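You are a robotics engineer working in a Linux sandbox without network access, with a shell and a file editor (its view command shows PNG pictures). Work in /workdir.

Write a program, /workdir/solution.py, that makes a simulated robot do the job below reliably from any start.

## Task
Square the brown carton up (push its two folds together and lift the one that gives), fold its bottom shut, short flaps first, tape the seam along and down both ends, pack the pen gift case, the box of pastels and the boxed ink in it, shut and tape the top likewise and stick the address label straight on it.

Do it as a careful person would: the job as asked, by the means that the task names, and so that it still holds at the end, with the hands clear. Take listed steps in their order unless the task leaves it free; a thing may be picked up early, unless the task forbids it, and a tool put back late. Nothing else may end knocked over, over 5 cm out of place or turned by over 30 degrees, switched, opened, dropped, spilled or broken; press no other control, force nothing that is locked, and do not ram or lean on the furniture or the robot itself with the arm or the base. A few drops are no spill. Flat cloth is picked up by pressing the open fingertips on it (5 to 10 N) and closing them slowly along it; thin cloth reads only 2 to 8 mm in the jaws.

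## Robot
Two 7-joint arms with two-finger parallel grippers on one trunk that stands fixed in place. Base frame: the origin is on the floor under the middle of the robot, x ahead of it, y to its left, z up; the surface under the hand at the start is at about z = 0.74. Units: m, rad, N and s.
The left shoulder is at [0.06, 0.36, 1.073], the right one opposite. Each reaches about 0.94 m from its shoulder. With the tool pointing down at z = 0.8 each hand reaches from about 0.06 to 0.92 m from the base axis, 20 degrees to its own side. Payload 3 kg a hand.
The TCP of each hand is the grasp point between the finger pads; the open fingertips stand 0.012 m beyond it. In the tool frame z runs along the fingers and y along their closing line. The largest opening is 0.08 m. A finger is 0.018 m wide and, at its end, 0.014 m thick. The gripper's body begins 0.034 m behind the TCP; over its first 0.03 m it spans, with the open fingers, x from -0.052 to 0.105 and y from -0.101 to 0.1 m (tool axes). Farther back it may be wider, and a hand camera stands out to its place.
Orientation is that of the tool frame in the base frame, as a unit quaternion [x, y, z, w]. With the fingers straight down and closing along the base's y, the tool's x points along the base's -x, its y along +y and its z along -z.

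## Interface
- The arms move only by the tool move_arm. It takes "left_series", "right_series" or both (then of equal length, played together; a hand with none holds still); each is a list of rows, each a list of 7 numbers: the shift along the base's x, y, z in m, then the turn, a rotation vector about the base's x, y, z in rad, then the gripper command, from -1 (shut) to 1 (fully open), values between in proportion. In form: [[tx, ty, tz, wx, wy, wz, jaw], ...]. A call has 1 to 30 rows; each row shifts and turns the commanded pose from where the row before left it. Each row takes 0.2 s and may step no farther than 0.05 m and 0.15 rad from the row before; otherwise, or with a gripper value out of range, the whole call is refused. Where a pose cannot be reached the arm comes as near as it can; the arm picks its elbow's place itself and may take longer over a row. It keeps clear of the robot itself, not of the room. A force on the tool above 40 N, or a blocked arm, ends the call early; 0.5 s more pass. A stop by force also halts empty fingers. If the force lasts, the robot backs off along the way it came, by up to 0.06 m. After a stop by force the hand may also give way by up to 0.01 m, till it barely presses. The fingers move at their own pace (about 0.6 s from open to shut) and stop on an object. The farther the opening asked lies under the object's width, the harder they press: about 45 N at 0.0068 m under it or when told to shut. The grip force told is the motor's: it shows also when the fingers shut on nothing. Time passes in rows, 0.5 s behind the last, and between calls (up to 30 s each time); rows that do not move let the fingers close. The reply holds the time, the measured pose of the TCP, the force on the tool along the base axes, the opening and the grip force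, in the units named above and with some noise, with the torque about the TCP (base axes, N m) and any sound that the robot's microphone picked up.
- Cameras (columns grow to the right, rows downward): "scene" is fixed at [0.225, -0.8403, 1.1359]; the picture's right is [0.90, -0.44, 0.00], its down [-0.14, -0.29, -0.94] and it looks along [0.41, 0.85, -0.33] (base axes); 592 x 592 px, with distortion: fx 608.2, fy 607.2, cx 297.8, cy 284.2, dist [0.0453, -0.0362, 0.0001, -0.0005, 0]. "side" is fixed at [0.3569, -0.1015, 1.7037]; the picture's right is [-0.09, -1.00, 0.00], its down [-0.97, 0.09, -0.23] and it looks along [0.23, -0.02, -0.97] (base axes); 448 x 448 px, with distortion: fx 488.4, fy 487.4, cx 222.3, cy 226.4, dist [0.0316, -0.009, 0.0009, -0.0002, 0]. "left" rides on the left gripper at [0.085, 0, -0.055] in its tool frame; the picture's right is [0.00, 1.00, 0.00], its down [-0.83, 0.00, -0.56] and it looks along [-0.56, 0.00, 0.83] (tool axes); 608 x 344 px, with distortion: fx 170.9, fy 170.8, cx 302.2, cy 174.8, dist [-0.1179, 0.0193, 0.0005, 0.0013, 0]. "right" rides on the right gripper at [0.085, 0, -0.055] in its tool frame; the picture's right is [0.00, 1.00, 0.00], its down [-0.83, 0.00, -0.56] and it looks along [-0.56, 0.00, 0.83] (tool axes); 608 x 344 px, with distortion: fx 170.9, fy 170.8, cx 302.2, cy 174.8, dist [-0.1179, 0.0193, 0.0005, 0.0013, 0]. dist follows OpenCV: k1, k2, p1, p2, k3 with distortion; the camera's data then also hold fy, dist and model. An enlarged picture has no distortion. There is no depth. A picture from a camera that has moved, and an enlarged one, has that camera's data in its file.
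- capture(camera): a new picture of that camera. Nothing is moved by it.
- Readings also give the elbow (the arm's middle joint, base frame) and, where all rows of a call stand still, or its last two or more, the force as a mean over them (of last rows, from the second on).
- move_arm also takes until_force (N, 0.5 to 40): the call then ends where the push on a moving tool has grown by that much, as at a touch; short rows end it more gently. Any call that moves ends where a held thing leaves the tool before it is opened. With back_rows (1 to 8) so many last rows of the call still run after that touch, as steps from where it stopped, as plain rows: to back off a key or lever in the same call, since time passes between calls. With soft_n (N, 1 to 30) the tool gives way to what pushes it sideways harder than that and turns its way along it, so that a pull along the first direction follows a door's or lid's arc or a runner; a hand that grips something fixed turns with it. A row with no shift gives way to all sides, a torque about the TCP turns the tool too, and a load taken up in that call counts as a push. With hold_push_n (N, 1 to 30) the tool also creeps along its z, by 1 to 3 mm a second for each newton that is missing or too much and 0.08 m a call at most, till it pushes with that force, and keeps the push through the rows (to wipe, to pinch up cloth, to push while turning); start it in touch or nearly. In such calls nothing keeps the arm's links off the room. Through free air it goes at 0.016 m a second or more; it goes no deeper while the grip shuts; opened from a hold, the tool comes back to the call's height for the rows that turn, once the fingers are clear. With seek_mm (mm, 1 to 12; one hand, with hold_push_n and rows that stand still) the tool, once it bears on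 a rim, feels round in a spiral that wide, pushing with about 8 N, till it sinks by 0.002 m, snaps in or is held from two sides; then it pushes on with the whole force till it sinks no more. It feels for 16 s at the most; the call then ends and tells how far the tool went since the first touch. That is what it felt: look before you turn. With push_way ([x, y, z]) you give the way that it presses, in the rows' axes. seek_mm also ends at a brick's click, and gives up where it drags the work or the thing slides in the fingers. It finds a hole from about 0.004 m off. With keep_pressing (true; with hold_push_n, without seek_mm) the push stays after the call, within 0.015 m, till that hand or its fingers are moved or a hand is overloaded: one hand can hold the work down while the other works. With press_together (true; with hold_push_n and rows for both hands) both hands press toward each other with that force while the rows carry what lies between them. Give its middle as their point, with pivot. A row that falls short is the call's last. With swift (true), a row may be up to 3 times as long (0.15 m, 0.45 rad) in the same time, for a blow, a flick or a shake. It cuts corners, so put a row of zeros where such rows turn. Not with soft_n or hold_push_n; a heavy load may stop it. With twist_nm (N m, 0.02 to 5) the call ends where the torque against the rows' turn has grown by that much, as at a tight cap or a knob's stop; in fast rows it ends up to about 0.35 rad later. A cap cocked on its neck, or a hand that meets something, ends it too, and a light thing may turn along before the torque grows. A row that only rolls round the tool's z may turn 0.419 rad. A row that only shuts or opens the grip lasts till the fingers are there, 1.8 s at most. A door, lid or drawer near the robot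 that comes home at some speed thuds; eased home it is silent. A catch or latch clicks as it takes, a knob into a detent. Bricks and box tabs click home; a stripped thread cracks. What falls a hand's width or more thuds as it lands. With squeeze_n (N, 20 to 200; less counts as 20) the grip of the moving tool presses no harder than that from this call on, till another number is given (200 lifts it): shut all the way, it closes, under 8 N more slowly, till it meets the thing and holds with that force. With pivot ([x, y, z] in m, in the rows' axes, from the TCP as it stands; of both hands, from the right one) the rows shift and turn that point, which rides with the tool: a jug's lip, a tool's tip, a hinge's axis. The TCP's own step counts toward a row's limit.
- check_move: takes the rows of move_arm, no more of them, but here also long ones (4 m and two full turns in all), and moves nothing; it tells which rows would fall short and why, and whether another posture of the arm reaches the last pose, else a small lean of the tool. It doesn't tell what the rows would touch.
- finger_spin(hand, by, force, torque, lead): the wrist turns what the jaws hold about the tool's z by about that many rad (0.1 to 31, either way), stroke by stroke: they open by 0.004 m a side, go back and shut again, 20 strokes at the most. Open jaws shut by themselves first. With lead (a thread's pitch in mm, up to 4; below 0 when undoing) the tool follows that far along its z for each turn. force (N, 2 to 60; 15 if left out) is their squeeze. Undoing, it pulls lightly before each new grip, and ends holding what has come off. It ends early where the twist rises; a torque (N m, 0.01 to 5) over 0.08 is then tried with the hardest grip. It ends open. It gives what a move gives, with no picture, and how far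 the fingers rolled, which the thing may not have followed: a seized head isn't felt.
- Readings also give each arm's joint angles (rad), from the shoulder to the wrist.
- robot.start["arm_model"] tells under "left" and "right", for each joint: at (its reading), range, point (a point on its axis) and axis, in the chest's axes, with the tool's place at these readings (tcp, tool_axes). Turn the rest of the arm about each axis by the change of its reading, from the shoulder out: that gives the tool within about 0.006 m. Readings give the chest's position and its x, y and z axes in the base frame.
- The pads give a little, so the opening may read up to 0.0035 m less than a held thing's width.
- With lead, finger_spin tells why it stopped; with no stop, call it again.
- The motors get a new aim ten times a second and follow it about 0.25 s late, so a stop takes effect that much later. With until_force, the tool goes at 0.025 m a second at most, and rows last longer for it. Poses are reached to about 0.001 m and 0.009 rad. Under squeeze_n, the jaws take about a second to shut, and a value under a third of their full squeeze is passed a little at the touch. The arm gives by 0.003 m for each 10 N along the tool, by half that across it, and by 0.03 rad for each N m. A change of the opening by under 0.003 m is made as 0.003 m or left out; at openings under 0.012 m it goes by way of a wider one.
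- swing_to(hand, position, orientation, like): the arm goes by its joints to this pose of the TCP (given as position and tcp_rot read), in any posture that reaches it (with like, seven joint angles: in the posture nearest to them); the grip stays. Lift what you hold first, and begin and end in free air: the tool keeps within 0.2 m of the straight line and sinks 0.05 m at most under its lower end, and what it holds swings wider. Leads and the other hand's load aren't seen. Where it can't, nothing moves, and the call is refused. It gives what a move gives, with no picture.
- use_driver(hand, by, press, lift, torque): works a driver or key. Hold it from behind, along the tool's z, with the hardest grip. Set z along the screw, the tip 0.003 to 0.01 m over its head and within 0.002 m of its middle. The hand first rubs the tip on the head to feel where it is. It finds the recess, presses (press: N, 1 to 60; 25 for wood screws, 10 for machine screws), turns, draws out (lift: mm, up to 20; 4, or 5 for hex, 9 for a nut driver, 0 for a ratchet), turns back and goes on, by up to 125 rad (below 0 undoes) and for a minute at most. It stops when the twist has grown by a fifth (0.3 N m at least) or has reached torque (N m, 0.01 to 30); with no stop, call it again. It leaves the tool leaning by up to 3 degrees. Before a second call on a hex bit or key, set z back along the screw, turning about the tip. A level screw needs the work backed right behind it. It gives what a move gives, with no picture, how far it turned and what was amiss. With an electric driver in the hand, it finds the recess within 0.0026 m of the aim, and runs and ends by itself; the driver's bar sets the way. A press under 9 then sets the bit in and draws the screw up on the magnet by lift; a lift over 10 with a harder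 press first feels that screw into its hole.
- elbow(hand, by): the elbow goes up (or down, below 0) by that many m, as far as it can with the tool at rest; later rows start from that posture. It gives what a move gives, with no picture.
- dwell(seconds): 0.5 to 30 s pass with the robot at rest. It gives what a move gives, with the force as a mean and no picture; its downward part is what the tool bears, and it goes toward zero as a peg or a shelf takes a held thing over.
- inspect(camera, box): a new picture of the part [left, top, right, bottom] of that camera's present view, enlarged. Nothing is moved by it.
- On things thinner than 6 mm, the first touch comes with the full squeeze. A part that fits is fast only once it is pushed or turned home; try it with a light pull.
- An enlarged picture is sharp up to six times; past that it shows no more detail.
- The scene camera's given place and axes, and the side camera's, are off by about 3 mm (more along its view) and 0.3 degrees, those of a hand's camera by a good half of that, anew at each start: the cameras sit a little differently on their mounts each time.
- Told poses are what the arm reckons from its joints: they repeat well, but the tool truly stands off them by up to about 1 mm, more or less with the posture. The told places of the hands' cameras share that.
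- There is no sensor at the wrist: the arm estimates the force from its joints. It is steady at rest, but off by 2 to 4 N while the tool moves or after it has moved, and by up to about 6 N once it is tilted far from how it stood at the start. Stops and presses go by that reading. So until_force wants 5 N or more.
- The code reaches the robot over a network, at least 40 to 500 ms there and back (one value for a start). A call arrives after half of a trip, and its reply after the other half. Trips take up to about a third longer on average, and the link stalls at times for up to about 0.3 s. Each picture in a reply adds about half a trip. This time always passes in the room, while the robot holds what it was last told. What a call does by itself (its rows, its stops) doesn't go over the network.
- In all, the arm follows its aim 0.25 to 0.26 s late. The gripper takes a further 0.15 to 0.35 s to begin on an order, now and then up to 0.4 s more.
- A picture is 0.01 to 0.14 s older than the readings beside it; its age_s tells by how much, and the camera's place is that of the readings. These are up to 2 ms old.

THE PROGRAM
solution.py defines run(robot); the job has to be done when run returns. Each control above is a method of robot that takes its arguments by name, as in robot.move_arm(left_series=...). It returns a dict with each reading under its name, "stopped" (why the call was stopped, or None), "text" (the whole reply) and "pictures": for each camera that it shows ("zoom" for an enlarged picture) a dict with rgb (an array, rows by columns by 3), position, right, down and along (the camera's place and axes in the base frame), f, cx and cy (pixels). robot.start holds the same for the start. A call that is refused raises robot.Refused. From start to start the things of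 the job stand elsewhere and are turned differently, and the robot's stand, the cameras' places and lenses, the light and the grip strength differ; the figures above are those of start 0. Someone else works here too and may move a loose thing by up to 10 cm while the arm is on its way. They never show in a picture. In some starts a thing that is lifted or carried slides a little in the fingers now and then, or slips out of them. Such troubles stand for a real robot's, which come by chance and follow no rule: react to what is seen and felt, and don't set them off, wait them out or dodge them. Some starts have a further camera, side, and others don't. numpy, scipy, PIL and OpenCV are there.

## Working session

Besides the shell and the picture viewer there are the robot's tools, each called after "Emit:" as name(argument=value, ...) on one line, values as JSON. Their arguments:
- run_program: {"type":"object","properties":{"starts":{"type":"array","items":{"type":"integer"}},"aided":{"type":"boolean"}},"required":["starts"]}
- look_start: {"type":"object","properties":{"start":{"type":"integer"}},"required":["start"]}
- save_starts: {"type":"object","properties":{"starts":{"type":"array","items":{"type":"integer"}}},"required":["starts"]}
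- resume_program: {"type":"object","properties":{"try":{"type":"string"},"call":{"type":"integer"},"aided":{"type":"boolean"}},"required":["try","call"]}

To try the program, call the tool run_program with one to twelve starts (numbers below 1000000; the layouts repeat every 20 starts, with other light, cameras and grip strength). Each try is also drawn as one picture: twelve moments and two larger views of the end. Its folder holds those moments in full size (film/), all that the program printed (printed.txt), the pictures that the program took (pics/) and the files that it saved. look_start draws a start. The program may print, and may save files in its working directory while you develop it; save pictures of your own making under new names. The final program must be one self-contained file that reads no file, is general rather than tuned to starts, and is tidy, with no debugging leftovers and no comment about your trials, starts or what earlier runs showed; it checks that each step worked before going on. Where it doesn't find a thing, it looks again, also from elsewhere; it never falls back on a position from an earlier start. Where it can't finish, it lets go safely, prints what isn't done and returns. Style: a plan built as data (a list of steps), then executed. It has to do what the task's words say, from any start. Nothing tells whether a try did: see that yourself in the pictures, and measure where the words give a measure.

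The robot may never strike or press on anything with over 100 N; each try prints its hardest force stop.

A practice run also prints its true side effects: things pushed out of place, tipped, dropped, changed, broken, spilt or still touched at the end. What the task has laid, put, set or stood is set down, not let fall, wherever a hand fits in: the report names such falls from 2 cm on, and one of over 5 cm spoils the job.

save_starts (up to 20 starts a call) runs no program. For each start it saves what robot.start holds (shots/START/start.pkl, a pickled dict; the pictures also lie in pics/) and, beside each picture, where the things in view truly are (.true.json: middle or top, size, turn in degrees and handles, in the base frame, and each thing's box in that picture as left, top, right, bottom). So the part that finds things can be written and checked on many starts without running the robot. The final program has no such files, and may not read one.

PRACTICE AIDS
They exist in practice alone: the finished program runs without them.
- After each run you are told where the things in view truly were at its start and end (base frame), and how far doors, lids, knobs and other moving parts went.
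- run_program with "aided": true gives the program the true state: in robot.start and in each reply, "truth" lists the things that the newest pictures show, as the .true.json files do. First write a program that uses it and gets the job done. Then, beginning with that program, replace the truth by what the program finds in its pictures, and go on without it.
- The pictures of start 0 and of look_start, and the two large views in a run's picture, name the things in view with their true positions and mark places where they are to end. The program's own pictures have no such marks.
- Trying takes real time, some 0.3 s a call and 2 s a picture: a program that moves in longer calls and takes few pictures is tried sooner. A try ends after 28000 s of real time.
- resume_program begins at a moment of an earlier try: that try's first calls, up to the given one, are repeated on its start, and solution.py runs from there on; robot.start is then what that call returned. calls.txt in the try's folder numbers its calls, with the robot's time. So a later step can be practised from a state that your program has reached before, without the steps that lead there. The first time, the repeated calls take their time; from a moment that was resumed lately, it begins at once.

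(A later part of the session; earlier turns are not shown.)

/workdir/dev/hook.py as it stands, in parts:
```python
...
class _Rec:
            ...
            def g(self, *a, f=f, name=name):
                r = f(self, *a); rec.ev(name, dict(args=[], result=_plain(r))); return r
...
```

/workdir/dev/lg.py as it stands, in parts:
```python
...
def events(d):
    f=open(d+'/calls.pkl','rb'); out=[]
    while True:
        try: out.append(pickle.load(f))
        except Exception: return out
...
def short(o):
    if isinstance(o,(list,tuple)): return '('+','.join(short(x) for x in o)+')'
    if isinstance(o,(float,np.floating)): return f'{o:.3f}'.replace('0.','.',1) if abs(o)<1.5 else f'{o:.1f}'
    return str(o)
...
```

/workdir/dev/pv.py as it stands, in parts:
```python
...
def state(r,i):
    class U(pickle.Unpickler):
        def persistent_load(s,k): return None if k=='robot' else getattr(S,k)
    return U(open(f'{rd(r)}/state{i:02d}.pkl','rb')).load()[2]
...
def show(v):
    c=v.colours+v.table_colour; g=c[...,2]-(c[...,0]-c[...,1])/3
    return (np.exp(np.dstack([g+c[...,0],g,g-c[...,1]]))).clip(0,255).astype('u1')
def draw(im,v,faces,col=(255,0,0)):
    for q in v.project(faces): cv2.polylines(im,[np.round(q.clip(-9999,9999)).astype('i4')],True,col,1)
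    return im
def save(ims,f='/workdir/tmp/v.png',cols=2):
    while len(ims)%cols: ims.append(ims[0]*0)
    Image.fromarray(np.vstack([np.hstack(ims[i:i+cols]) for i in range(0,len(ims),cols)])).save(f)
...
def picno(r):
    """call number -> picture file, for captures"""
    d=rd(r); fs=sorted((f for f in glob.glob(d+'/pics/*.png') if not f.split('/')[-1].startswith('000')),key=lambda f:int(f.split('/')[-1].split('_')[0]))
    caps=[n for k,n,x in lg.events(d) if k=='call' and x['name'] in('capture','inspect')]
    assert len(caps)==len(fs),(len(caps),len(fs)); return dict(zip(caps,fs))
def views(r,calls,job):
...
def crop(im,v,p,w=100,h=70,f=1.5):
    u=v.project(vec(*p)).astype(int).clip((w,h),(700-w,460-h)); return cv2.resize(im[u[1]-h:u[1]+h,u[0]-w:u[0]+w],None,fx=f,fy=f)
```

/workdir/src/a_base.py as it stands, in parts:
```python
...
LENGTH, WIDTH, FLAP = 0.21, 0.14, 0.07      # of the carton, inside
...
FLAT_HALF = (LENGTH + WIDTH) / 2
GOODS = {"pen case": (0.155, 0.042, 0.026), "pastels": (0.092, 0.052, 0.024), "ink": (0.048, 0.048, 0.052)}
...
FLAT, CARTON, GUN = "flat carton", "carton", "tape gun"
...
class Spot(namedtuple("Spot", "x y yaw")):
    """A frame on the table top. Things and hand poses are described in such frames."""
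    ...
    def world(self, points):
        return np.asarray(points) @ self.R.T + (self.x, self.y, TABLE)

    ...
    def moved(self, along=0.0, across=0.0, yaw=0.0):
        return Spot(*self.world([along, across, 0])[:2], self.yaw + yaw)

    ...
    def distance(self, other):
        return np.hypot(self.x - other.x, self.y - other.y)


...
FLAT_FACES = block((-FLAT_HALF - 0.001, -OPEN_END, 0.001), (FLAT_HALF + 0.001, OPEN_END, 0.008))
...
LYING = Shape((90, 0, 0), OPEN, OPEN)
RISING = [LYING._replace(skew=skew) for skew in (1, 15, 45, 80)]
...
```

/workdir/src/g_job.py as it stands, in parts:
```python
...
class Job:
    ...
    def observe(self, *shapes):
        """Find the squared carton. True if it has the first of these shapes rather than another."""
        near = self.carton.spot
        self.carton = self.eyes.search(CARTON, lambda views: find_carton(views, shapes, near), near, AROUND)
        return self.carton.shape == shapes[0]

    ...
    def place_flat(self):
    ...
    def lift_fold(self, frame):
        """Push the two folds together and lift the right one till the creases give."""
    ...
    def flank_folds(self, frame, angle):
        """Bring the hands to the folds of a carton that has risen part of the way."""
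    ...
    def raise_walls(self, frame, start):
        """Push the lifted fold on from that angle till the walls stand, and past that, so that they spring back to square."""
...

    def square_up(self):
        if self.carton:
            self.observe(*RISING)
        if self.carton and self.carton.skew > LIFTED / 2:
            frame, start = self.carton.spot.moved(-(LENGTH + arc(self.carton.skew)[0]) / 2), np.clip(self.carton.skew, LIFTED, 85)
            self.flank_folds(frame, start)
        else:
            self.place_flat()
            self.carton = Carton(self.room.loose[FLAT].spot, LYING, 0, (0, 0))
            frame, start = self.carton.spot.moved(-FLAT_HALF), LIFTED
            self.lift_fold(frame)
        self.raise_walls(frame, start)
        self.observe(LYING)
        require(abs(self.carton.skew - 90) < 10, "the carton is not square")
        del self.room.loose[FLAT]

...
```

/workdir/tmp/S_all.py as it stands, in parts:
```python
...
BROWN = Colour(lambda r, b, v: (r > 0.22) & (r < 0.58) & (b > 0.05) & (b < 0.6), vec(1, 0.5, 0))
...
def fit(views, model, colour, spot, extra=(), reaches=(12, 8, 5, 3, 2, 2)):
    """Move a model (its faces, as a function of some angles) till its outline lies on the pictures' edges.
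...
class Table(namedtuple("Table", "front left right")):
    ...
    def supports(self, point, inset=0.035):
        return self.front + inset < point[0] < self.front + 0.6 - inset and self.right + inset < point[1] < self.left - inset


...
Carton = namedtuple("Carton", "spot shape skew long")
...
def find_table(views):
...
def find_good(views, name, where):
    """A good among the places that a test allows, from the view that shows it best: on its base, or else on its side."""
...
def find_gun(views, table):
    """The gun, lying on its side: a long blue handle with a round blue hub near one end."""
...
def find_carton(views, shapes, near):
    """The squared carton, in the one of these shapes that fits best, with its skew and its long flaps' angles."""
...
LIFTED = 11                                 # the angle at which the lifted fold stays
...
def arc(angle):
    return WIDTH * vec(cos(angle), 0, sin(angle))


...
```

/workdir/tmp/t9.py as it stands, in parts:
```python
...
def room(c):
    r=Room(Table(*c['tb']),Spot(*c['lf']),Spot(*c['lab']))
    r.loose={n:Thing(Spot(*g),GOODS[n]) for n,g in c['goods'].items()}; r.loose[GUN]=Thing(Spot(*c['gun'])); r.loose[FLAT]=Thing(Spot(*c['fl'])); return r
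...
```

Emit:
resume_program(try="121_start44", call=24, aided=true)

```text
start 44: the program ran to its end; ended at 223 s after 91 calls; force stops 1, the hardest at 40 N; side effects: none; picture: runs/125_start44/film.png
truly, at the start (base frame, m): brown carton middle [0.422, -0.186, 0.742], turned -80.0 degrees; pen gift case middle [0.399, 0.021, 0.753], turned -98.0 degrees; brown carton inside top [0.38, -0.194, 0.813], turned -80.0 degrees; box of pastels middle [0.507, 0.076, 0.752], turned -27.0 degrees; boxed ink middle [0.508, -0.016, 0.766], turned -173.0 degrees; address label middle [0.667, 0.051, 0.815], turned -112.0 degrees; carton leaflet middle [0.739, -0.288, 0.873], turned -88.0 degrees; brown carton back top flap middle [0.528, -0.31, 0.751], turned to 0.0 degrees (shut 90.0, open 0.0); brown carton right top flap middle [0.531, -0.345, 0.744], turned to -0.0 degrees (shut 90.0, open 0.0); label feeder middle [0.691, 0.041, 0.777], turned -112.0 degrees; brown carton back wall middle [0.446, -0.324, 0.751], turned to 178.0 degrees (shut 90.0, open 0.0); brown carton left top flap middle [0.494, -0.138, 0.748], turned to 0.0 degrees (shut 90.0, open 0.0); brown carton right wall middle [0.452, -0.359, 0.744], turned to 2.0 degrees (shut 90.0, open 0.0); brown carton left wall middle [0.416, -0.152, 0.748], turned to 2.0 degrees (shut 90.0, open 0.0); brown carton front top flap middle [0.504, -0.172, 0.742], turned to 0.0 degrees (shut 90.0, open 0.0); brown carton back bottom flap middle [0.363, -0.339, 0.751], turned to 0.0 degrees (shut 90.0, open 0.0)
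truly, at the end (base frame, m): brown carton middle [0.472, -0.319, 0.742], turned -91.0 degrees; pen gift case middle [0.399, 0.021, 0.753], turned -98.0 degrees; brown carton inside top [0.43, -0.318, 0.813], turned -91.0 degrees; box of pastels middle [0.507, 0.076, 0.752], turned -27.0 degrees; boxed ink middle [0.52, -0.056, 0.766], turned -145.0 degrees; address label middle [0.667, 0.051, 0.815], turned -112.0 degrees; brown carton back wall middle [0.472, -0.316, 0.885], turned to 88.8 degrees (shut 90.0, open 0.0); brown carton back top flap middle [0.555, -0.318, 0.885], turned to 0.0 degrees (shut 90.0, open 0.0); brown carton back bottom flap middle [0.388, -0.314, 0.885], turned to 0.0 degrees (shut 90.0, open 0.0); brown carton right wall middle [0.469, -0.424, 0.814], turned to 91.2 degrees (shut 90.0, open 0.0); brown carton left wall middle [0.474, -0.211, 0.814], turned to 91.2 degrees (shut 90.0, open 0.0); brown carton left bottom flap middle [0.394, -0.209, 0.814], turned to 0.1 degrees (shut 90.0, open 0.0); brown carton right top flap middle [0.549, -0.426, 0.814], turned to 0.0 degrees (shut 90.0, open 0.0); brown carton right bottom flap middle [0.389, -0.422, 0.814], turned to 0.0 degrees (shut 90.0, open 0.0); brown carton left top flap middle [0.554, -0.213, 0.814], turned to 0.1 degrees (shut 90.0, open 0.0); brown carton front top flap middle [0.555, -0.321, 0.742], turned to 0.1 degrees (shut 90.0, open 0.0)
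truly, parts that move: brown carton back top flap turns from 90 (shut) to 0 (open) degrees: 0 at the start, 0 to 0 on the way, 0 at the end; brown carton right top flap turns from 90 (shut) to 0 (open) degrees: -0 at the start, -0 to -0 on the way, 0 at the end; brown carton back wall turns from 90 (shut) to 0 (open) degrees: 178 at the start, 45 to 178 on the way, 88.8 at the end; brown carton left top flap turns from 90 (shut) to 0 (open) degrees: 0 at the start, 0 to 0.1 on the way, 0.1 at the end; brown carton right wall turns from 90 (shut) to 0 (open) degrees: 2 at the start, 2 to 135 on the way, 91.2 at the end; brown carton left wall turns from 90 (shut) to 0 (open) degrees: 2 at the start, 2 to 135 on the way, 91.2 at the end; brown carton front top flap turns from 90 (shut) to 0 (open) degrees: 0 at the start, 0 to 0.1 on the way, 0.1 at the end; brown carton back bottom flap turns from 90 (shut) to 0 (open) degrees: 0 at the start, 0 to 0 on the way, 0 at the end
start 11.0 0.0
square the carton up: injected
start 13.2 13.2
square the carton up: injected
start 34.2 34.2
square the carton up: injected
square the carton up: something is in the fingers' way
start 65.1 65.1
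True 90.87070578777771
```

```bash
cd /workdir && python dev/lg.py 125_start44 44 -t | grep -v "rise:\|travel:" | cut -c1-190 | head -70
```

```text
== /workdir/runs/125_start44
44 [76] lift_fold:1474<square_up |L 469,-87,754 F0,16,5 |R 466,-455,756 F-1,-19,-1  C468,-202,742 y-90 t0 RW=2
45 [80] lift_fold:1480<square_up |L 469,-87,754 F0,16,4 |R 466,-452,780 F-2,-18,0  C468,-202,742 y-90 t0 RW=12
46 [81] lift_fold:1481<square_up |L 468,-87,754 F2,6,2 |R 466,-453,780 F-2,-6,-2  C467,-202,744 y-90 t1 RW=9
47 [85] lift_fold:1482<square_up |R 467,-474,787 F-2,2,-2  C467,-205,742 y-90 t0 RW=10
## 47 [85] trouble ('square the carton up', 'injected')
48 [86] back_off:1791<exp |L 467,-82,792 F1,1,1 |R 467,-468,827 F-1,1,-4
   53 observe True (.466,-.275,269.8) (13.2,(8.7,5.1))
55 [95] flank_folds:1491<square_up |L 467,-73,794 F-1,1,2 |R 467,-482,813 F-2,0,0
56 [98] flank_folds:1492<square_up |L 468,-73,754 F1,0,2 |R 466,-482,772 F0,0,0
57 [99] flank_folds:1493<square_up |L 467,-90,754 F0,2,2
58 [101] raise_walls:1498<raise_walls |R 466,-470,762 F0,-1,0  C467,-206,742 y-90 t0 RW=10
59 [103] raise_walls:1500<raise_walls |R 466,-457,763 F-1,-1,-1 STOP row 7 (right hand): F changed by as much as   C469,-203,742 y-90 t0 RW=10
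60 [104] raise_walls:1505<raise_walls |L 468,-86,754 F-1,6,1 |R 466,-455,762 F-1,-8,1  C468,-201,742 y-90 t0 RW=10
61 [110] raise_walls:1506<raise_walls |L 468,-175,758 F-1,17,0 |R 466,-483,860 F-2,-9,12  C469,-292,745 y-91 t2 RW=60
62 [113] raise_walls:1506<raise_walls |L 468,-192,762 F0,11,0 |R 467,-454,881 F-3,-7,18  C469,-311,749 y-90 t4 RW=84
## 62 [113] trouble ('square the carton up', 'injected')
63 [115] back_off:1791<exp |L 467,-174,796 F1,3,-1 |R 466,-432,908 F0,-1,-3  C469,-293,779 y-90 t7 RW=88
   68 observe False (.468,-.333,268.6) (34.2,(7.8,4.9))
70 [128] flank_folds:1491<square_up |L 473,-141,796 F0,-1,0 |R 464,-529,859 F0,-1,-1
71 [130] flank_folds:1492<square_up |L 473,-141,756 F-2,0,1 |R 464,-529,819 F-1,-1,1
72 [132] flank_folds:1493<square_up |L 472,-158,755 F0,1,0  C469,-275,742 y-91 t0 RW=32
73 [133] raise_walls:1498<raise_walls |R 464,-518,810 F-2,-1,-1
74 [135] raise_walls:1505<raise_walls |L 473,-155,755 F1,6,4 |R 465,-506,811 F-1,-10,4  C470,-271,742 y-91 t0 RW=32
75 [140] raise_walls:1506<raise_walls |L 472,-191,764 F0,8,-4 |R 466,-442,881 F-4,-4,11  C468,-312,750 y-91 t4 RW=92
76 [141] raise_walls:1510<raise_walls |R 466,-444,878 F0,-3,2 STOP row 3 (left hand): F passed its limit at 40   C469,-314,742 y-91 t0 RW=87
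77 [142] raise_walls:1510<raise_walls |L 472,-191,765 F-2,7,1 |R 466,-444,878 F-7,-6,30  C469,-313,742 y-91 t0 RW=87
78 [144] raise_walls:1512<raise_walls |L 472,-173,765 F0,1,0 |R 467,-443,878 F-6,-4,27  C469,-313,742 y-91 t0 RW=88
79 [148] raise_walls:1513<raise_walls |L 476,8,965 F0,1,0 |R 467,-443,878 F-4,-4,26
80 [151] raise_walls:1514<raise_walls |R 468,-359,869 F1,0,5  C469,-313,742 y-91 t0 RW=125
## 80 [151] trouble ('square the carton up', 'injected')
81 [152] back_off:1791<exp |L 477,30,998 F0,2,-2 |R 469,-332,896 F0,-1,1  C471,-234,742 y-91 t0 RW=94
   86 observe False (.470,-.264,268.4) (64.8,(4.4,-9.5))
88 [166] flank_folds:1491<square_up |L 474,-100,801 F0,3,2 |R 466,-436,911 F-1,-1,1
89 [168] flank_folds:1492<square_up |L 475,-99,769 F1,1,0 |R 466,-436,878 F-2,-1,0 STOP row 5 (left hand): F changed by as much as w
## 89 [168] trouble ('square the carton up', "something is in the fingers' way")
90 [170] back_off:1791<exp |L 475,-85,807 F0,2,0 |R 466,-419,915 F0,0,-2
   95 observe False (.470,-.265,268.5) (65.1,(-1.105,-8.9))
97 [180] flank_folds:1491<square_up |L 474,-101,802 F0,0,1 |R 466,-437,911 F-1,0,0
98 [182] flank_folds:1492<square_up |L 474,-100,762 F1,2,3 |R 466,-437,871 F0,-1,-2
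99 [184] flank_folds:1493<square_up |L 474,-117,762 F1,2,3  C472,-234,742 y-91 t0 RW=62
100 [185] raise_walls:1498<raise_walls |R 467,-425,861 F-1,0,-1
101 [187] raise_walls:1505<raise_walls |R 467,-411,862 F-1,-4,4  C472,-234,742 y-91 t0 RW=67
102 [192] raise_walls:1506<raise_walls |L 471,-193,772 F1,6,2 |R 467,-443,879 F-2,-3,3  C471,-314,742 y-91 t0 RW=88
103 [193] raise_walls:1510<raise_walls |R 468,-444,878 F-2,-6,21  C471,-314,742 y-91 t0 RW=87
104 [194] raise_walls:1512<raise_walls |L 471,-173,773 F-1,2,1 |R 468,-444,878 F-3,-4,20  C471,-314,742 y-91 t0 RW=88
105 [198] raise_walls:1513<raise_walls |L 475,8,972 F1,0,2 |R 468,-444,877 F-2,-4,18
106 [201] raise_walls:1514<raise_walls |R 470,-362,870 F1,-2,2  C472,-315,742 y-91 t0 RW=124
107 [204] raise_walls:1516<raise_walls |R 470,-342,852 F-1,-2,3 STOP row 14 (right hand): F changed by as much as  C471,-316,742 y-91 t0 RW=135
108 [210] raise_walls:1517<raise_walls dwell
109 [214] raise_walls:1519<raise_walls |R 467,-440,893 F1,2,6  C472,-319,742 y-91 t0 RW=92
110 [215] raise_walls:1520<raise_walls |R 467,-441,901 F2,0,-3  C472,-319,742 y-91 t0 RW=91
111 [218] raise_walls:1521<raise_walls |R 465,-541,982 F-2,0,-1
   115 observe True (.471,-.318,268.3) (90.9,(3.7,-8.5))
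```

```bash
cd /workdir && cat > tmp/t22.py <<'E'
import sys; sys.path.insert(0,"dev"); from pv import *
def t(r,calls,job):
    vs=views(r,calls,job); near=job.squaring.moved(FLAT_HALF)
    f=[fit(vs,LYING.faces,BROWN,near,(s,)) for s in(1,15)]; c=find_carton(vs,RISING,near); print(r,[(x.extra.round(1)[0].item(),round(float(x.score),2)) for x in f],round(c.skew,1),'flat',round(fit(vs,lambda:FLAT_FACES,BROWN,near).score,2))
t('125_start44',[52,53],state('121_start44',2))
for d in sorted(glob.glob('runs/115_*')+glob.glob('runs/121*')):
    r=d[5:]; ns=[n for k,n,x in lg.events(d) if k=='call' and any(c[0]=='lift_fold' for c in x['chain'])]
    if ns: t(r,[n for n in picno(r) if n<ns[0]][-2:],state(r,2))
E
python tmp/t22.py
```

```text
Traceback (most recent call last):
  File "/workdir/tmp/t22.py", line 5, in <module>
    t('125_start44',[52,53],state('121_start44',2))
    ~^^^^^^^^^^^^^^^^^^^^^^^^^^^^^^^^^^^^^^^^^^^^^^
  File "/workdir/tmp/t22.py", line 3, in t
    vs=views(r,calls,job); near=job.squaring.moved(FLAT_HALF)
  File "/workdir/dev/pv.py", line 30, in views
    m=picno(r); out=[]; last=None
  File "/workdir/dev/pv.py", line 28, in picno
    assert len(caps)==len(fs),(len(caps),len(fs)); return dict(zip(caps,fs))
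           ^^^^^^^^^^^^^^^^^^
AssertionError: (14, 15)
```

```bash
cd /workdir && ls runs/125_start44/pics/*.png | head -5; sed -i 's/    assert len(caps)==len(fs),(len(caps),len(fs)); return dict(zip(caps,fs))/    return dict(zip(caps,fs[len(fs)-len(caps):]))/' dev/pv.py && python tmp/t22.py
```

```text
runs/125_start44/pics/031_right.png
runs/125_start44/pics/035_left.png
runs/125_start44/pics/036_right.png
runs/125_start44/pics/049_left.png
runs/125_start44/pics/050_right.png
125_start44 [(12.1, 0.92), (12.2, 0.93)] 14.6 flat 0.53
115_start24 [(2.8, 0.84), (3.4, 0.84)] 6.6 flat 0.85
115_start28 [(2.8, 0.94), (3.5, 0.94)] 2.4 flat 0.97
115_start39 [(1.9, 0.97), (3.0, 0.96)] 2.1 flat 0.91
121_start23 [(7.8, 0.89), (8.5, 0.91)] 9.5 flat 0.71
121_start41 [(8.4, 0.91), (8.5, 0.92)] 9.5 flat 0.71
121_start42 [(4.0, 0.94), (4.1, 0.94)] 5.1 flat 0.96
121_start44 [(3.7, 0.84), (3.9, 0.84)] 8.2 flat 0.85
121_start46 [(9.0, 0.89), (9.1, 0.9)] 11.5 flat 0.71
```

```bash
cd /workdir && cat > tmp/t22.py <<'E'
import sys; sys.path.insert(0,"dev"); from pv import *
ims=[]
for r in('121_start23','121_start46'):
    job=state(r,2); ev=lg.events(rd(r))
    for k,n,x in ev:
        if k=='find' and x['args'][0]==FLAT:
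            vs=views(r,[n-1,n],job); near=Spot(*x['result'][0]); f=fit(vs,LYING.faces,BROWN,near,(5,)); g=fit(vs,lambda:FLAT_FACES,BROWN,near)
            print(r,n,f.extra.round(1),round(f.score,2),round(g.score,2),[lg.short(list(fit([v],lambda:FLAT_FACES,BROWN,near).spot)) for v in vs],job.eyes.offset)
    ims+=[crop(draw(show(v),v,g.spot.world(FLAT_FACES[-1:])),v,g.spot.world([0,0,0]),120,100,1.25) for v in vs]
save(ims,cols=4)
E
python tmp/t22.py
```

```text
121_start23 28 [3.2] 0.84 0.85 ['(.529,-.252,249.9)', '(.534,-.247,250.5)'] {'left': array([-3.93127518e-03,  1.82607256e-03, -7.24130293e-06]), 'right': array([ 1.34180466e-03, -2.17909138e-03, -8.07701741e-06])}
121_start23 39 [8.1] 0.9 0.71 ['(.437,-.269,269.8)', '(.440,-.262,270.4)'] {'left': array([-3.93127518e-03,  1.82607256e-03, -7.24130293e-06]), 'right': array([ 1.34180466e-03, -2.17909138e-03, -8.07701741e-06])}
121_start46 57 [2.5] 0.83 0.85 ['(.592,-.279,254.5)', '(.598,-.271,255.0)'] {'left': array([-1.27472492e-03,  3.61030487e-04,  5.10178793e-06]), 'right': array([ 1.57660450e-03, -8.15607102e-04, -3.15321215e-06])}
121_start46 68 [9.] 0.9 0.71 ['(.528,-.211,269.5)', '(.533,-.204,270.0)'] {'left': array([-1.27472492e-03,  3.61030487e-04,  5.10178793e-06]), 'right': array([ 1.57660450e-03, -8.15607102e-04, -3.15321215e-06])}
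```

View /workdir/tmp/v.png

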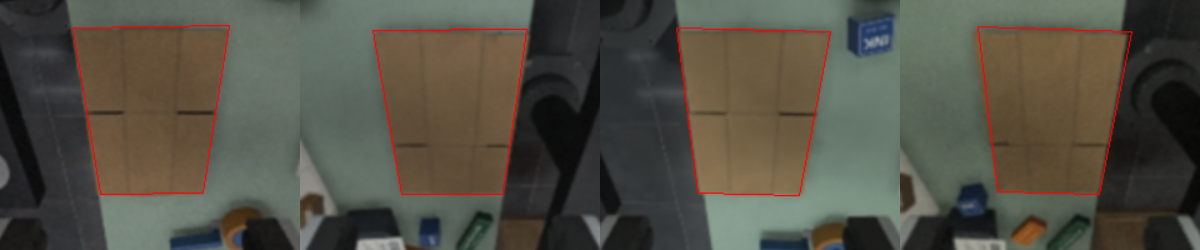

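```bash
cd /workdir && python - <<'E'
s=open('src/g_job.py').read()
a=s.index('    def square_up('); b=s.index('        self.observe(LYING)\n')
s=s[:a]+'''    def square_up(self):
        if self.carton:
            self.observe(*RISING)
        else:
            self.place_flat()
        carton = self.carton or Carton(self.room.loose[FLAT].spot, LYING, 0, (0, 0))
        frame = carton.spot.moved(-(LENGTH + arc(carton.skew)[0]) / 2)
        if carton.skew < 18:
            self.lift_fold(frame)
            self.carton = carton._replace(skew=LIFTED)
        else:
            self.flank_folds(frame, carton.skew)
        self.raise_walls(frame, min(self.carton.skew, 85))
'''+s[b:]
open('src/g_job.py','w').write(s)
E
cat > tmp/t18.py <<'E'
import sys; sys.path.insert(0,"dev"); from pv import *
import time
for d in sorted(glob.glob('runs/11[45]_*')+glob.glob('runs/121*')):
    r=d[5:]; job=state(r,0); vs=views(r,list(picno(r))[:2],job); table=find_table(vs); t=time.time(); g=find_gun(vs,table)
    print(r,lg.short(list(g.spot)),[f and lg.short(list(f.spot)) for f in(find_good(vs,n,lambda p:table.supports(p,0) and Spot(*p,0).distance(g.spot.moved(.13))>.2) for n in GOODS)],round(time.time()-t,1))
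E
python tmp/t18.py; dev/go snap=2
```

```text
114_start22 (.496,-.407,-2.7) ['(.449,.205,93.4)', '(.552,.192,73.3)', '(.598,.037,132.5)'] 0.6
114_start24 (.511,-.601,-.424) ['(.404,.014,82.4)', '(.506,.075,152.5)', '(.512,-.019,86.0)'] 0.4
114_start25 (.411,-.456,18.6) ['(.316,.178,89.4)', '(.422,.187,79.9)', '(.476,.090,108.8)'] 0.4
114_start28 (.452,-.604,13.3) ['(.365,-.022,86.4)', '(.492,.039,95.0)', '(.459,-.059,116.5)'] 0.4
114_start33 (.462,-.681,6.7) ['(.425,-.040,99.7)', '(.576,-.035,86.5)', '(.658,-.132,238.0)'] 0.4
114_start39 (.484,-.616,23.8) ['(.421,.048,96.0)', '(.518,.020,65.6)', '(.657,-.061,120.2)'] 0.4
115_start23 (.545,-.595,11.7) ['(.381,.054,70.4)', '(.539,.150,157.3)', '(.474,.024,7.8)'] 0.4
115_start24 (.511,-.600,-.420) ['(.399,.021,82.6)', '(.506,.075,152.3)', '(.514,-.018,99.3)'] 0.4
115_start28 (.452,-.604,13.4) ['(.365,-.022,86.3)', '(.492,.039,95.1)', '(.459,-.059,117.1)'] 0.5
115_start39 (.485,-.616,23.9) ['(.421,.049,96.0)', '(.518,.020,65.7)', '(.656,-.063,120.8)'] 0.4
121_start23 (.545,-.596,11.6) ['(.381,.055,70.5)', '(.539,.150,157.5)', '(.474,.024,8.0)'] 0.4
121_start41 (.452,-.638,4.3) ['(.377,.060,67.9)', '(.495,-.072,26.8)', '(.617,-.120,172.3)'] 0.4
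121_start42 (.495,-.410,-2.8) ['(.444,.203,93.1)', '(.550,.178,70.7)', '(.592,.027,134.6)'] 0.4
121_start44 (.514,-.600,.174) ['(.405,.024,82.7)', '(.506,.072,152.3)', '(.515,-.011,100.6)'] 0.4
121_start45 (.413,-.452,18.8) [None, '(.425,.190,80.4)', '(.480,.093,109.2)'] 0.4
121_start46 (.608,-.555,-3.6) ['(.482,.099,59.0)', '(.602,.018,81.3)', '(.459,-.034,96.9)'] 0.5
```

Emit:
run_program(starts=[45,40,47,49,50,51,52,54,55,56,57,58])

```text
start 45: the program ran to its end; ended at 967 s after 468 calls; force stops 6, the hardest at 193 N; side effects: parcel gun is still touched; picture: runs/126_start45/film.png
truly, at the start (base frame, m): brown carton middle [0.465, -0.071, 0.742], turned -88.0 degrees; pen gift case middle [0.317, 0.183, 0.753], turned -91.0 degrees; brown carton inside top [0.423, -0.073, 0.813], turned -88.0 degrees; box of pastels middle [0.425, 0.191, 0.752], turned 80.0 degrees; boxed ink middle [0.478, 0.093, 0.766], turned -159.0 degrees; address label middle [0.592, 0.166, 0.815], turned -56.0 degrees; label feeder middle [0.613, 0.18, 0.777], turned -56.0 degrees; brown carton back wall middle [0.469, -0.211, 0.751], turned to 178.0 degrees (shut 90.0, open 0.0); brown carton back top flap middle [0.553, -0.209, 0.751], turned to 0.0 degrees (shut 90.0, open 0.0); brown carton back bottom flap middle [0.385, -0.214, 0.751], turned to 0.0 degrees (shut 90.0, open 0.0); blue tape gun middle [0.497, -0.409, 0.769], turned 18.0 degrees; brown carton front top flap middle [0.549, -0.069, 0.742], turned to 0.0 degrees (shut 90.0, open 0.0); brown carton left wall middle [0.464, -0.036, 0.748], turned to 2.0 degrees (shut 90.0, open 0.0); brown carton left top flap middle [0.544, -0.034, 0.748], turned to 0.0 degrees (shut 90.0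, open 0.0); brown carton front bottom flap middle [0.381, -0.074, 0.742], turned to 0.0 degrees (shut 90.0, open 0.0); carton leaflet middle [0.784, -0.177, 0.873], turned -88.0 degrees
truly, at the end (base frame, m): brown carton middle [0.413, -0.19, 0.79], turned 40.0 degrees; pen gift case middle [0.474, -0.273, 0.76], turned 50.0 degrees; brown carton inside top [0.458, -0.245, 0.748], turned 40.0 degrees; box of pastels middle [0.428, -0.243, 0.758], turned 50.0 degrees; boxed ink middle [0.456, -0.229, 0.798], turned -141.0 degrees; address label middle [0.592, 0.166, 0.815], turned -56.0 degrees; blue tape gun middle [0.499, -0.406, 0.804], turned 18.0 degrees; brown carton back wall middle [0.507, -0.298, 0.79], turned to 91.6 degrees (shut 90.0, open 0.0); brown carton left wall middle [0.378, -0.312, 0.79], turned to 88.4 degrees (shut 90.0, open 0.0); brown carton left top flap middle [0.404, -0.288, 0.834], turned to 90.0 degrees (shut 90.0, open 0.0); brown carton back top flap middle [0.484, -0.27, 0.838], turned to 90.3 degrees (shut 90.0, open 0.0); brown carton left bottom flap middle [0.404, -0.288, 0.745], turned to 89.7 degrees (shut 90.0, open 0.0); brown carton back bottom flap middle [0.484, -0.27, 0.742], turned to 90.0 degrees (shut 90.0, open 0.0); brown carton front top flap middle [0.435, -0.217, 0.838], turned to 90.3 degrees (shut 90.0, open 0.0); brown carton front bottom flap middle [0.435, -0.217, 0.742], turned to 90.0 degrees (shut 90.0, open 0.0); brown carton right top flap middle [0.515, -0.199, 0.834], turned to 90.0 degrees (shut 90.0, open 0.0)
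truly, parts that move: brown carton back wall turns from 90 (shut) to 0 (open) degrees: 178 at the start, 45 to 178 on the way, 91.6 at the end; brown carton back top flap turns from 90 (shut) to 0 (open) degrees: 0 at the start, -136.5 to 90.4 on the way, 90.3 at the end; brown carton back bottom flap turns from 90 (shut) to 0 (open) degrees: 0 at the start, -0.2 to 90.3 on the way, 90 at the end; brown carton front top flap turns from 90 (shut) to 0 (open) degrees: 0 at the start, -135.9 to 90.4 on the way, 90.3 at the end; brown carton left wall turns from 90 (shut) to 0 (open) degrees: 2 at the start, 2 to 135 on the way, 88.4 at the end; brown carton left top flap turns from 90 (shut) to 0 (open) degrees: 0 at the start, 0 to 146.4 on the way, 90 at the end; brown carton front bottom flap turns from 90 (shut) to 0 (open) degrees: 0 at the start, 0 to 90.4 on the way, 90 at the end; brown carton left bottom flap turns from 90 (shut) to 0 (open) degrees: 0 at the start, 0 to 157.3 on the way, 89.7 at the end
legs [[60], [64]]
tape the top: stopped in row 16 (right hand): the force on the tool passed its limit at 193 N (the readi
tape the top: stopped in row 16 (right hand): the force on the tool passed its limit at 81 N (the readin
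tape the top: stopped in row 16 (right hand): the force on the tool passed its limit at 139 N (the readi
tape the top: stopped in row 16 (right hand): the force on the tool passed its limit at 128 N (the readi
tape the top: stopped in row 16 (right hand): the force on the tool passed its limit at 74 N (the readin
let go: stopped in row 16 (right hand): the force on the tool passed its limit at 43 N (the readin
Not done: tape the top

start 40: the program ran to its end; ended at 1135 s after 494 calls; force stops 1, the hardest at 40 N; side effects: none; picture: runs/126_start40/film.png
truly, at the start (base frame, m): brown carton middle [0.562, -0.177, 0.742], turned -53.0 degrees; pen gift case middle [0.47, 0.077, 0.753], turned -84.0 degrees; brown carton inside top [0.528, -0.202, 0.813], turned -53.0 degrees; box of pastels middle [0.593, 0.124, 0.752], turned 54.0 degrees; boxed ink middle [0.618, 0.002, 0.766], turned -173.0 degrees; address label middle [0.707, 0.024, 0.815], turned -85.0 degrees; label feeder middle [0.732, 0.027, 0.777], turned -85.0 degrees; brown carton back bottom flap middle [0.578, -0.339, 0.751], turned to 0.0 degrees (shut 90.0, open 0.0); brown carton back wall middle [0.645, -0.289, 0.751], turned to 178.0 degrees (shut 90.0, open 0.0); brown carton right bottom flap middle [0.602, -0.365, 0.744], turned to -0.0 degrees (shut 90.0, open 0.0); brown carton back top flap middle [0.713, -0.239, 0.751], turned to 0.0 degrees (shut 90.0, open 0.0); brown carton front bottom flap middle [0.495, -0.227, 0.742], turned to 0.0 degrees (shut 90.0, open 0.0); brown carton left top flap middle [0.605, -0.101, 0.748], turned to 0.0 degrees (shut 90.0, open 0.0); brown carton left bottom flap middle [0.477, -0.197, 0.748], turned to 0.0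 degrees (shut 90.0, open 0.0); brown carton left wall middle [0.541, -0.149, 0.748], turned to 2.0 degrees (shut 90.0, open 0.0); brown carton front top flap middle [0.629, -0.127, 0.742], turned to 0.0 degrees (shut 90.0, open 0.0)
truly, at the end (base frame, m): brown carton middle [0.488, -0.178, 0.79], turned 34.0 degrees; pen gift case middle [0.542, -0.264, 0.76], turned 46.0 degrees; brown carton inside top [0.528, -0.238, 0.748], turned 34.0 degrees; box of pastels middle [0.495, -0.235, 0.758], turned 46.0 degrees; boxed ink middle [0.521, -0.223, 0.798], turned -147.0 degrees; address label middle [0.52, -0.218, 0.84], turned -56.0 degrees; brown carton left top flap middle [0.47, -0.277, 0.834], turned to 90.0 degrees (shut 90.0, open 0.0); brown carton left wall middle [0.44, -0.297, 0.79], turned to 89.4 degrees (shut 90.0, open 0.0); brown carton back top flap middle [0.549, -0.267, 0.838], turned to 90.3 degrees (shut 90.0, open 0.0); brown carton back wall middle [0.569, -0.297, 0.79], turned to 90.6 degrees (shut 90.0, open 0.0); blue tape gun middle [0.702, -0.561, 0.769], turned 3.0 degrees; brown carton front top flap middle [0.508, -0.208, 0.838], turned to 90.3 degrees (shut 90.0, open 0.0); brown carton left bottom flap middle [0.47, -0.277, 0.745], turned to 89.7 degrees (shut 90.0, open 0.0)
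truly, parts that move: brown carton back bottom flap turns from 90 (shut) to 0 (open) degrees: 0 at the start, -0.1 to 90.4 on the way, 90 at the end; brown carton back wall turns from 90 (shut) to 0 (open) degrees: 178 at the start, 45 to 178 on the way, 90.6 at the end; brown carton right bottom flap turns from 90 (shut) to 0 (open) degrees: -0 at the start, -0 to 163.4 on the way, 89.7 at the end; brown carton back top flap turns from 90 (shut) to 0 (open) degrees: 0 at the start, -135.5 to 90.4 on the way, 90.3 at the end; brown carton front bottom flap turns from 90 (shut) to 0 (open) degrees: 0 at the start, 0 to 90.4 on the way, 90 at the end; brown carton left top flap turns from 90 (shut) to 0 (open) degrees: 0 at the start, -2.7 to 146 on the way, 90 at the end; brown carton left bottom flap turns from 90 (shut) to 0 (open) degrees: 0 at the start, 0 to 154.8 on the way, 89.7 at the end; brown carton left wall turns from 90 (shut) to 0 (open) degrees: 2 at the start, 2 to 135 on the way, 89.4 at the end
legs [[62], [42]]
legs [[], []]
Done.

start 47: the program ran to its end; ended at 1096 s after 514 calls; force stops 0; side effects: none; picture: runs/126_start47/film.png
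truly, at the start (base frame, m): brown carton middle [0.44, -0.12, 0.742], turned -90.0 degrees; pen gift case middle [0.35, 0.125, 0.753], turned -93.0 degrees; brown carton inside top [0.398, -0.12, 0.813], turned -90.0 degrees; box of pastels middle [0.454, 0.168, 0.752], turned -32.0 degrees; boxed ink middle [0.462, 0.046, 0.766], turned -64.0 degrees; address label middle [0.56, 0.15, 0.815], turned -90.0 degrees; label feeder middle [0.586, 0.15, 0.777], turned -90.0 degrees; carton leaflet middle [0.784, -0.19, 0.873], turned -90.0 degrees; brown carton back top flap middle [0.524, -0.26, 0.751], turned to 0.0 degrees (shut 90.0, open 0.0); brown carton right top flap middle [0.52, -0.295, 0.744], turned to -0.0 degrees (shut 90.0, open 0.0); brown carton back wall middle [0.44, -0.26, 0.751], turned to 178.0 degrees (shut 90.0, open 0.0); brown carton right wall middle [0.44, -0.295, 0.744], turned to 2.0 degrees (shut 90.0, open 0.0); brown carton front top flap middle [0.524, -0.12, 0.742], turned to 0.0 degrees (shut 90.0, open 0.0); blue tape gun middle [0.479, -0.511, 0.769], turned 10.0 degrees; brown carton left top flap middle [0.52, -0.085, 0.748], turned to 0.0 degrees (shut 90.0, open 0.0); brown carton back bottom flap middle [0.356, -0.26, 0.751], turned to 0.0 degrees (shut 90.0, open 0.0)
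truly, at the end (base frame, m): brown carton middle [0.421, -0.176, 0.79], turned 41.0 degrees; pen gift case middle [0.479, -0.262, 0.76], turned 51.0 degrees; brown carton inside top [0.468, -0.23, 0.748], turned 41.0 degrees; box of pastels middle [0.437, -0.228, 0.758], turned 53.0 degrees; boxed ink middle [0.463, -0.21, 0.798], turned -53.0 degrees; address label middle [0.457, -0.21, 0.84], turned -48.0 degrees; blue tape gun middle [0.483, -0.509, 0.769], turned 10.0 degrees; label feeder middle [0.586, 0.15, 0.777], turned -90.0 degrees; brown carton left top flap middle [0.415, -0.275, 0.834], turned to 90.3 degrees (shut 90.0, open 0.0); brown carton left wall middle [0.388, -0.299, 0.79], turned to 88.8 degrees (shut 90.0, open 0.0); brown carton back top flap middle [0.493, -0.256, 0.838], turned to 90.3 degrees (shut 90.0, open 0.0); brown carton back wall middle [0.517, -0.283, 0.79], turned to 91.2 degrees (shut 90.0, open 0.0); green picture leaf middle [0.635, -0.722, 0.756], turned 0.0 degrees; brown carton front top flap middle [0.444, -0.203, 0.838], turned to 90.3 degrees (shut 90.0, open 0.0); brown carton left bottom flap middle [0.415, -0.275, 0.745], turned to 89.7 degrees (shut 90.0, open 0.0)
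truly, parts that move: brown carton back top flap turns from 90 (shut) to 0 (open) degrees: 0 at the start, -136.7 to 90.4 on the way, 90.3 at the end; brown carton right top flap turns from 90 (shut) to 0 (open) degrees: -0 at the start, -0 to 143.5 on the way, 90.2 at the end; brown carton back wall turns from 90 (shut) to 0 (open) degrees: 178 at the start, 45 to 178 on the way, 91.2 at the end; brown carton right wall turns from 90 (shut) to 0 (open) degrees: 2 at the start, 2 to 135 on the way, 88.8 at the end; brown carton front top flap turns from 90 (shut) to 0 (open) degrees: 0 at the start, -136.1 to 90.4 on the way, 90.3 at the end; brown carton left top flap turns from 90 (shut) to 0 (open) degrees: 0 at the start, -0.1 to 147.6 on the way, 90.3 at the end; brown carton back bottom flap turns from 90 (shut) to 0 (open) degrees: 0 at the start, -0.6 to 90.3 on the way, 90 at the end; brown carton right bottom flap turns from 90 (shut) to 0 (open) degrees: -0 at the start, -0 to 160.9 on the way, 89.8 at the end
legs [[63], [42]]
pack the pastels: left hand out of reach, approached as far as the arm can: row 3 (row 3: joint 6 at its end
legs [[46, 65], []]
Done.

start 49: the program ran to its end; ended at 943 s after 394 calls; force stops 0; side effects: none; picture: runs/126_start49/film.png
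truly, at the start (base frame, m): brown carton middle [0.54, -0.17, 0.742], turned -90.0 degrees; pen gift case middle [0.45, 0.075, 0.753], turned -93.0 degrees; brown carton inside top [0.498, -0.17, 0.813], turned -90.0 degrees; box of pastels middle [0.563, 0.166, 0.752], turned -178.0 degrees; boxed ink middle [0.54, 0.01, 0.766], turned -84.0 degrees; address label middle [0.66, 0.1, 0.815], turned -90.0 degrees; brown carton back wall middle [0.54, -0.31, 0.751], turned to 178.0 degrees (shut 90.0, open 0.0); brown carton back bottom flap middle [0.456, -0.31, 0.751], turned to 0.0 degrees (shut 90.0, open 0.0); brown carton right wall middle [0.54, -0.345, 0.744], turned to 2.0 degrees (shut 90.0, open 0.0); brown carton back top flap middle [0.624, -0.31, 0.751], turned to 0.0 degrees (shut 90.0, open 0.0); brown carton right bottom flap middle [0.46, -0.345, 0.744], turned to -0.0 degrees (shut 90.0, open 0.0); brown carton right top flap middle [0.62, -0.345, 0.744], turned to -0.0 degrees (shut 90.0, open 0.0); brown carton left wall middle [0.54, -0.135, 0.748], turned to 2.0 degrees (shut 90.0, open 0.0); brown carton front bottom flap middle [0.456, -0.17, 0.742], turned to 0.0 degrees (shut 90.0, open 0.0); brown carton front top flap middle [0.624, -0.17, 0.742], turned to 0.0 degrees (shut 90.0, open 0.0); brown carton left bottom flap middle [0.46, -0.135, 0.748], turned to 0.0 degrees (shut 90.0, open 0.0)
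truly, at the end (base frame, m): brown carton middle [0.438, -0.198, 0.79], turned 39.0 degrees; pen gift case middle [0.492, -0.286, 0.76], turned 51.0 degrees; brown carton inside top [0.483, -0.253, 0.748], turned 39.0 degrees; box of pastels middle [0.452, -0.256, 0.759], turned -128.0 degrees; boxed ink middle [0.456, -0.031, 0.766], turned -84.0 degrees; address label middle [0.66, 0.1, 0.815], turned -90.0 degrees; brown carton left top flap middle [0.401, -0.32, 0.87], turned to 0.0 degrees (shut 90.0, open 0.0); brown carton back top flap middle [0.552, -0.335, 0.845], turned to -78.4 degrees (shut 90.0, open 0.0); brown carton left wall middle [0.401, -0.32, 0.79], turned to 89.1 degrees (shut 90.0, open 0.0); brown carton back wall middle [0.53, -0.308, 0.79], turned to 90.9 degrees (shut 90.0, open 0.0); brown carton left bottom flap middle [0.429, -0.297, 0.746], turned to 89.9 degrees (shut 90.0, open 0.0); label feeder middle [0.686, 0.1, 0.777], turned -90.0 degrees; brown carton back bottom flap middle [0.508, -0.28, 0.742], turned to 90.3 degrees (shut 90.0, open 0.0); blue tape gun middle [0.717, -0.614, 0.769], turned 10.0 degrees
truly, parts that move: brown carton back wall turns from 90 (shut) to 0 (open) degrees: 178 at the start, 45 to 178 on the way, 90.9 at the end; brown carton back bottom flap turns from 90 (shut) to 0 (open) degrees: 0 at the start, 0 to 90.4 on the way, 90.3 at the end; brown carton right wall turns from 90 (shut) to 0 (open) degrees: 2 at the start, 2 to 135 on the way, 89.1 at the end; brown carton back top flap turns from 90 (shut) to 0 (open) degrees: 0 at the start, -135.1 to 2.2 on the way, -78.4 at the end; brown carton right bottom flap turns from 90 (shut) to 0 (open) degrees: -0 at the start, -0 to 161.2 on the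 way, 90 at the end; brown carton right top flap turns from 90 (shut) to 0 (open) degrees: -0 at the start, -0 to 0.5 on the way, 0.5 at the end; brown carton left wall turns from 90 (shut) to 0 (open) degrees: 2 at the start, 2 to 135 on the way, 89.1 at the end; brown carton front bottom flap turns from 90 (shut) to 0 (open) degrees: 0 at the start, 0 to 90.4 on the way, 90.3 at the end
legs [[43], [55]]
pack the pastels: stopped in row 4 (left hand): the held thing left the tool; the commanded pose is now the 
pack the ink: stopped in row 4 (left hand): the held thing left the tool; the commanded pose is now the 
pack the ink: the ink is not in the fingers
pack the ink: right hand out of reach, approached as far as the arm can: row 24 (row 24: the arm would m
pack the ink: right hand out of reach, approached as far as the arm can: row 23 (row 23: the arm would m
pack the ink: right hand out of reach, approached as far as the arm can: row 25 (row 25: the arm would m
Not done: pack the ink

start 50: the program ran to its end; ended at 1116 s after 525 calls; force stops 0; side effects: none; picture: runs/126_start50/film.png
truly, at the start (base frame, m): brown carton middle [0.471, -0.139, 0.742], turned -96.0 degrees; pen gift case middle [0.321, 0.082, 0.753], turned -116.0 degrees; brown carton inside top [0.429, -0.135, 0.813], turned -96.0 degrees; box of pastels middle [0.496, 0.192, 0.752], turned -91.0 degrees; boxed ink middle [0.496, 0.049, 0.766], turned -5.0 degrees; address label middle [0.572, 0.111, 0.815], turned -91.0 degrees; brown carton back top flap middle [0.541, -0.286, 0.751], turned to 0.0 degrees (shut 90.0, open 0.0); brown carton back wall middle [0.457, -0.278, 0.751], turned to 178.0 degrees (shut 90.0, open 0.0); brown carton front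 top flap middle [0.554, -0.147, 0.742], turned to 0.0 degrees (shut 90.0, open 0.0); brown carton back bottom flap middle [0.374, -0.27, 0.751], turned to 0.0 degrees (shut 90.0, open 0.0); brown carton right bottom flap middle [0.374, -0.305, 0.744], turned to -0.0 degrees (shut 90.0, open 0.0); brown carton left top flap middle [0.554, -0.112, 0.748], turned to 0.0 degrees (shut 90.0, open 0.0); blue tape gun middle [0.571, -0.518, 0.769], turned 15.0 degrees; carton leaflet middle [0.79, -0.174, 0.873], turned -85.0 degrees; brown carton left wall middle [0.474, -0.104, 0.748], turned to 2.0 degrees (shut 90.0, open 0.0); label feeder middle [0.598, 0.11, 0.777], turned -91.0 degrees
truly, at the end (base frame, m): brown carton middle [0.44, -0.179, 0.79], turned 40.0 degrees; pen gift case middle [0.499, -0.265, 0.76], turned 52.0 degrees; brown carton inside top [0.486, -0.234, 0.748], turned 40.0 degrees; box of pastels middle [0.456, -0.233, 0.758], turned 52.0 degrees; boxed ink middle [0.48, -0.214, 0.798], turned 49.0 degrees; address label middle [0.476, -0.215, 0.84], turned -49.0 degrees; blue tape gun middle [0.576, -0.514, 0.769], turned 15.0 degrees; brown carton left top flap middle [0.432, -0.28, 0.834], turned to 90.0 degrees (shut 90.0, open 0.0); label feeder middle [0.598, 0.11, 0.777], turned -91.0 degrees; brown carton left wall middle [0.405, -0.303, 0.79], turned to 89.9 degrees (shut 90.0, open 0.0); brown carton back top flap middle [0.51, -0.262, 0.838], turned to 90.3 degrees (shut 90.0, open 0.0); brown carton back wall middle [0.533, -0.289, 0.79], turned to 90.1 degrees (shut 90.0, open 0.0); green picture leaf middle [0.635, -0.722, 0.756], turned 0.0 degrees; brown carton front top flap middle [0.463, -0.207, 0.838], turned to 90.3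 degrees (shut 90.0, open 0.0); brown carton left bottom flap middle [0.432, -0.28, 0.745], turned to 89.7 degrees (shut 90.0, open 0.0)
truly, parts that move: brown carton back top flap turns from 90 (shut) to 0 (open) degrees: 0 at the start, -135.8 to 90.4 on the way, 90.3 at the end; brown carton back wall turns from 90 (shut) to 0 (open) degrees: 178 at the start, 45 to 178 on the way, 90.1 at the end; brown carton front top flap turns from 90 (shut) to 0 (open) degrees: 0 at the start, -137.1 to 90.3 on the way, 90.3 at the end; brown carton back bottom flap turns from 90 (shut) to 0 (open) degrees: 0 at the start, -0.3 to 90.4 on the way, 90 at the end; brown carton right bottom flap turns from 90 (shut) to 0 (open) degrees: -0 at the start, -0 to 163 on the way, 89.7 at the end; brown carton left top flap turns from 90 (shut) to 0 (open) degrees: 0 at the start, -1.8 to 147.4 on the way, 90 at the end; brown carton left wall turns from 90 (shut) to 0 (open) degrees: 2 at the start, 2 to 135 on the way, 89.9 at the end; brown carton left bottom flap turns from 90 (shut) to 0 (open) degrees: 0 at the start, 0 to 155.7 on the way, 89.7 at the end
legs [[60], [58]]
legs [[], []]
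Done.

start 51: the program ran to its end; ended at 1098 s after 557 calls; force stops 1, the hardest at 40 N; side effects: none; picture: runs/126_start51/film.png
truly, at the start (base frame, m): brown carton middle [0.57, -0.264, 0.742], turned -91.0 degrees; pen gift case middle [0.44, 0.055, 0.753], turned -104.0 degrees; brown carton inside top [0.528, -0.263, 0.813], turned -91.0 degrees; box of pastels middle [0.556, 0.069, 0.752], turned -92.0 degrees; boxed ink middle [0.537, -0.065, 0.766], turned 165.0 degrees; address label middle [0.647, 0.003, 0.815], turned -104.0 degrees; brown carton back wall middle [0.568, -0.404, 0.751], turned to 178.0 degrees (shut 90.0, open 0.0); brown carton back bottom flap middle [0.485, -0.403, 0.751], turned to 0.0 degrees (shut 90.0, open 0.0); brown carton right wall middle [0.568, -0.439, 0.744], turned to 2.0 degrees (shut 90.0, open 0.0); brown carton back top flap middle [0.652, -0.405, 0.751], turned to 0.0 degrees (shut 90.0, open 0.0); brown carton left wall middle [0.571, -0.229, 0.748], turned to 2.0 degrees (shut 90.0, open 0.0); brown carton front bottom flap middle [0.487, -0.263, 0.742], turned to 0.0 degrees (shut 90.0, open 0.0); brown carton right bottom flap middle [0.488, -0.438, 0.744], turned to -0.0 degrees (shut 90.0, open 0.0); brown carton left bottom flap middle [0.491, -0.228, 0.748], turned to 0.0 degrees (shut 90.0, open 0.0); brown carton front top flap middle [0.654, -0.265, 0.742], turned to 0.0 degrees (shut 90.0, open 0.0); brown carton right top flap middle [0.648, -0.44, 0.744], turned to -0.0 degrees (shut 90.0, open 0.0)
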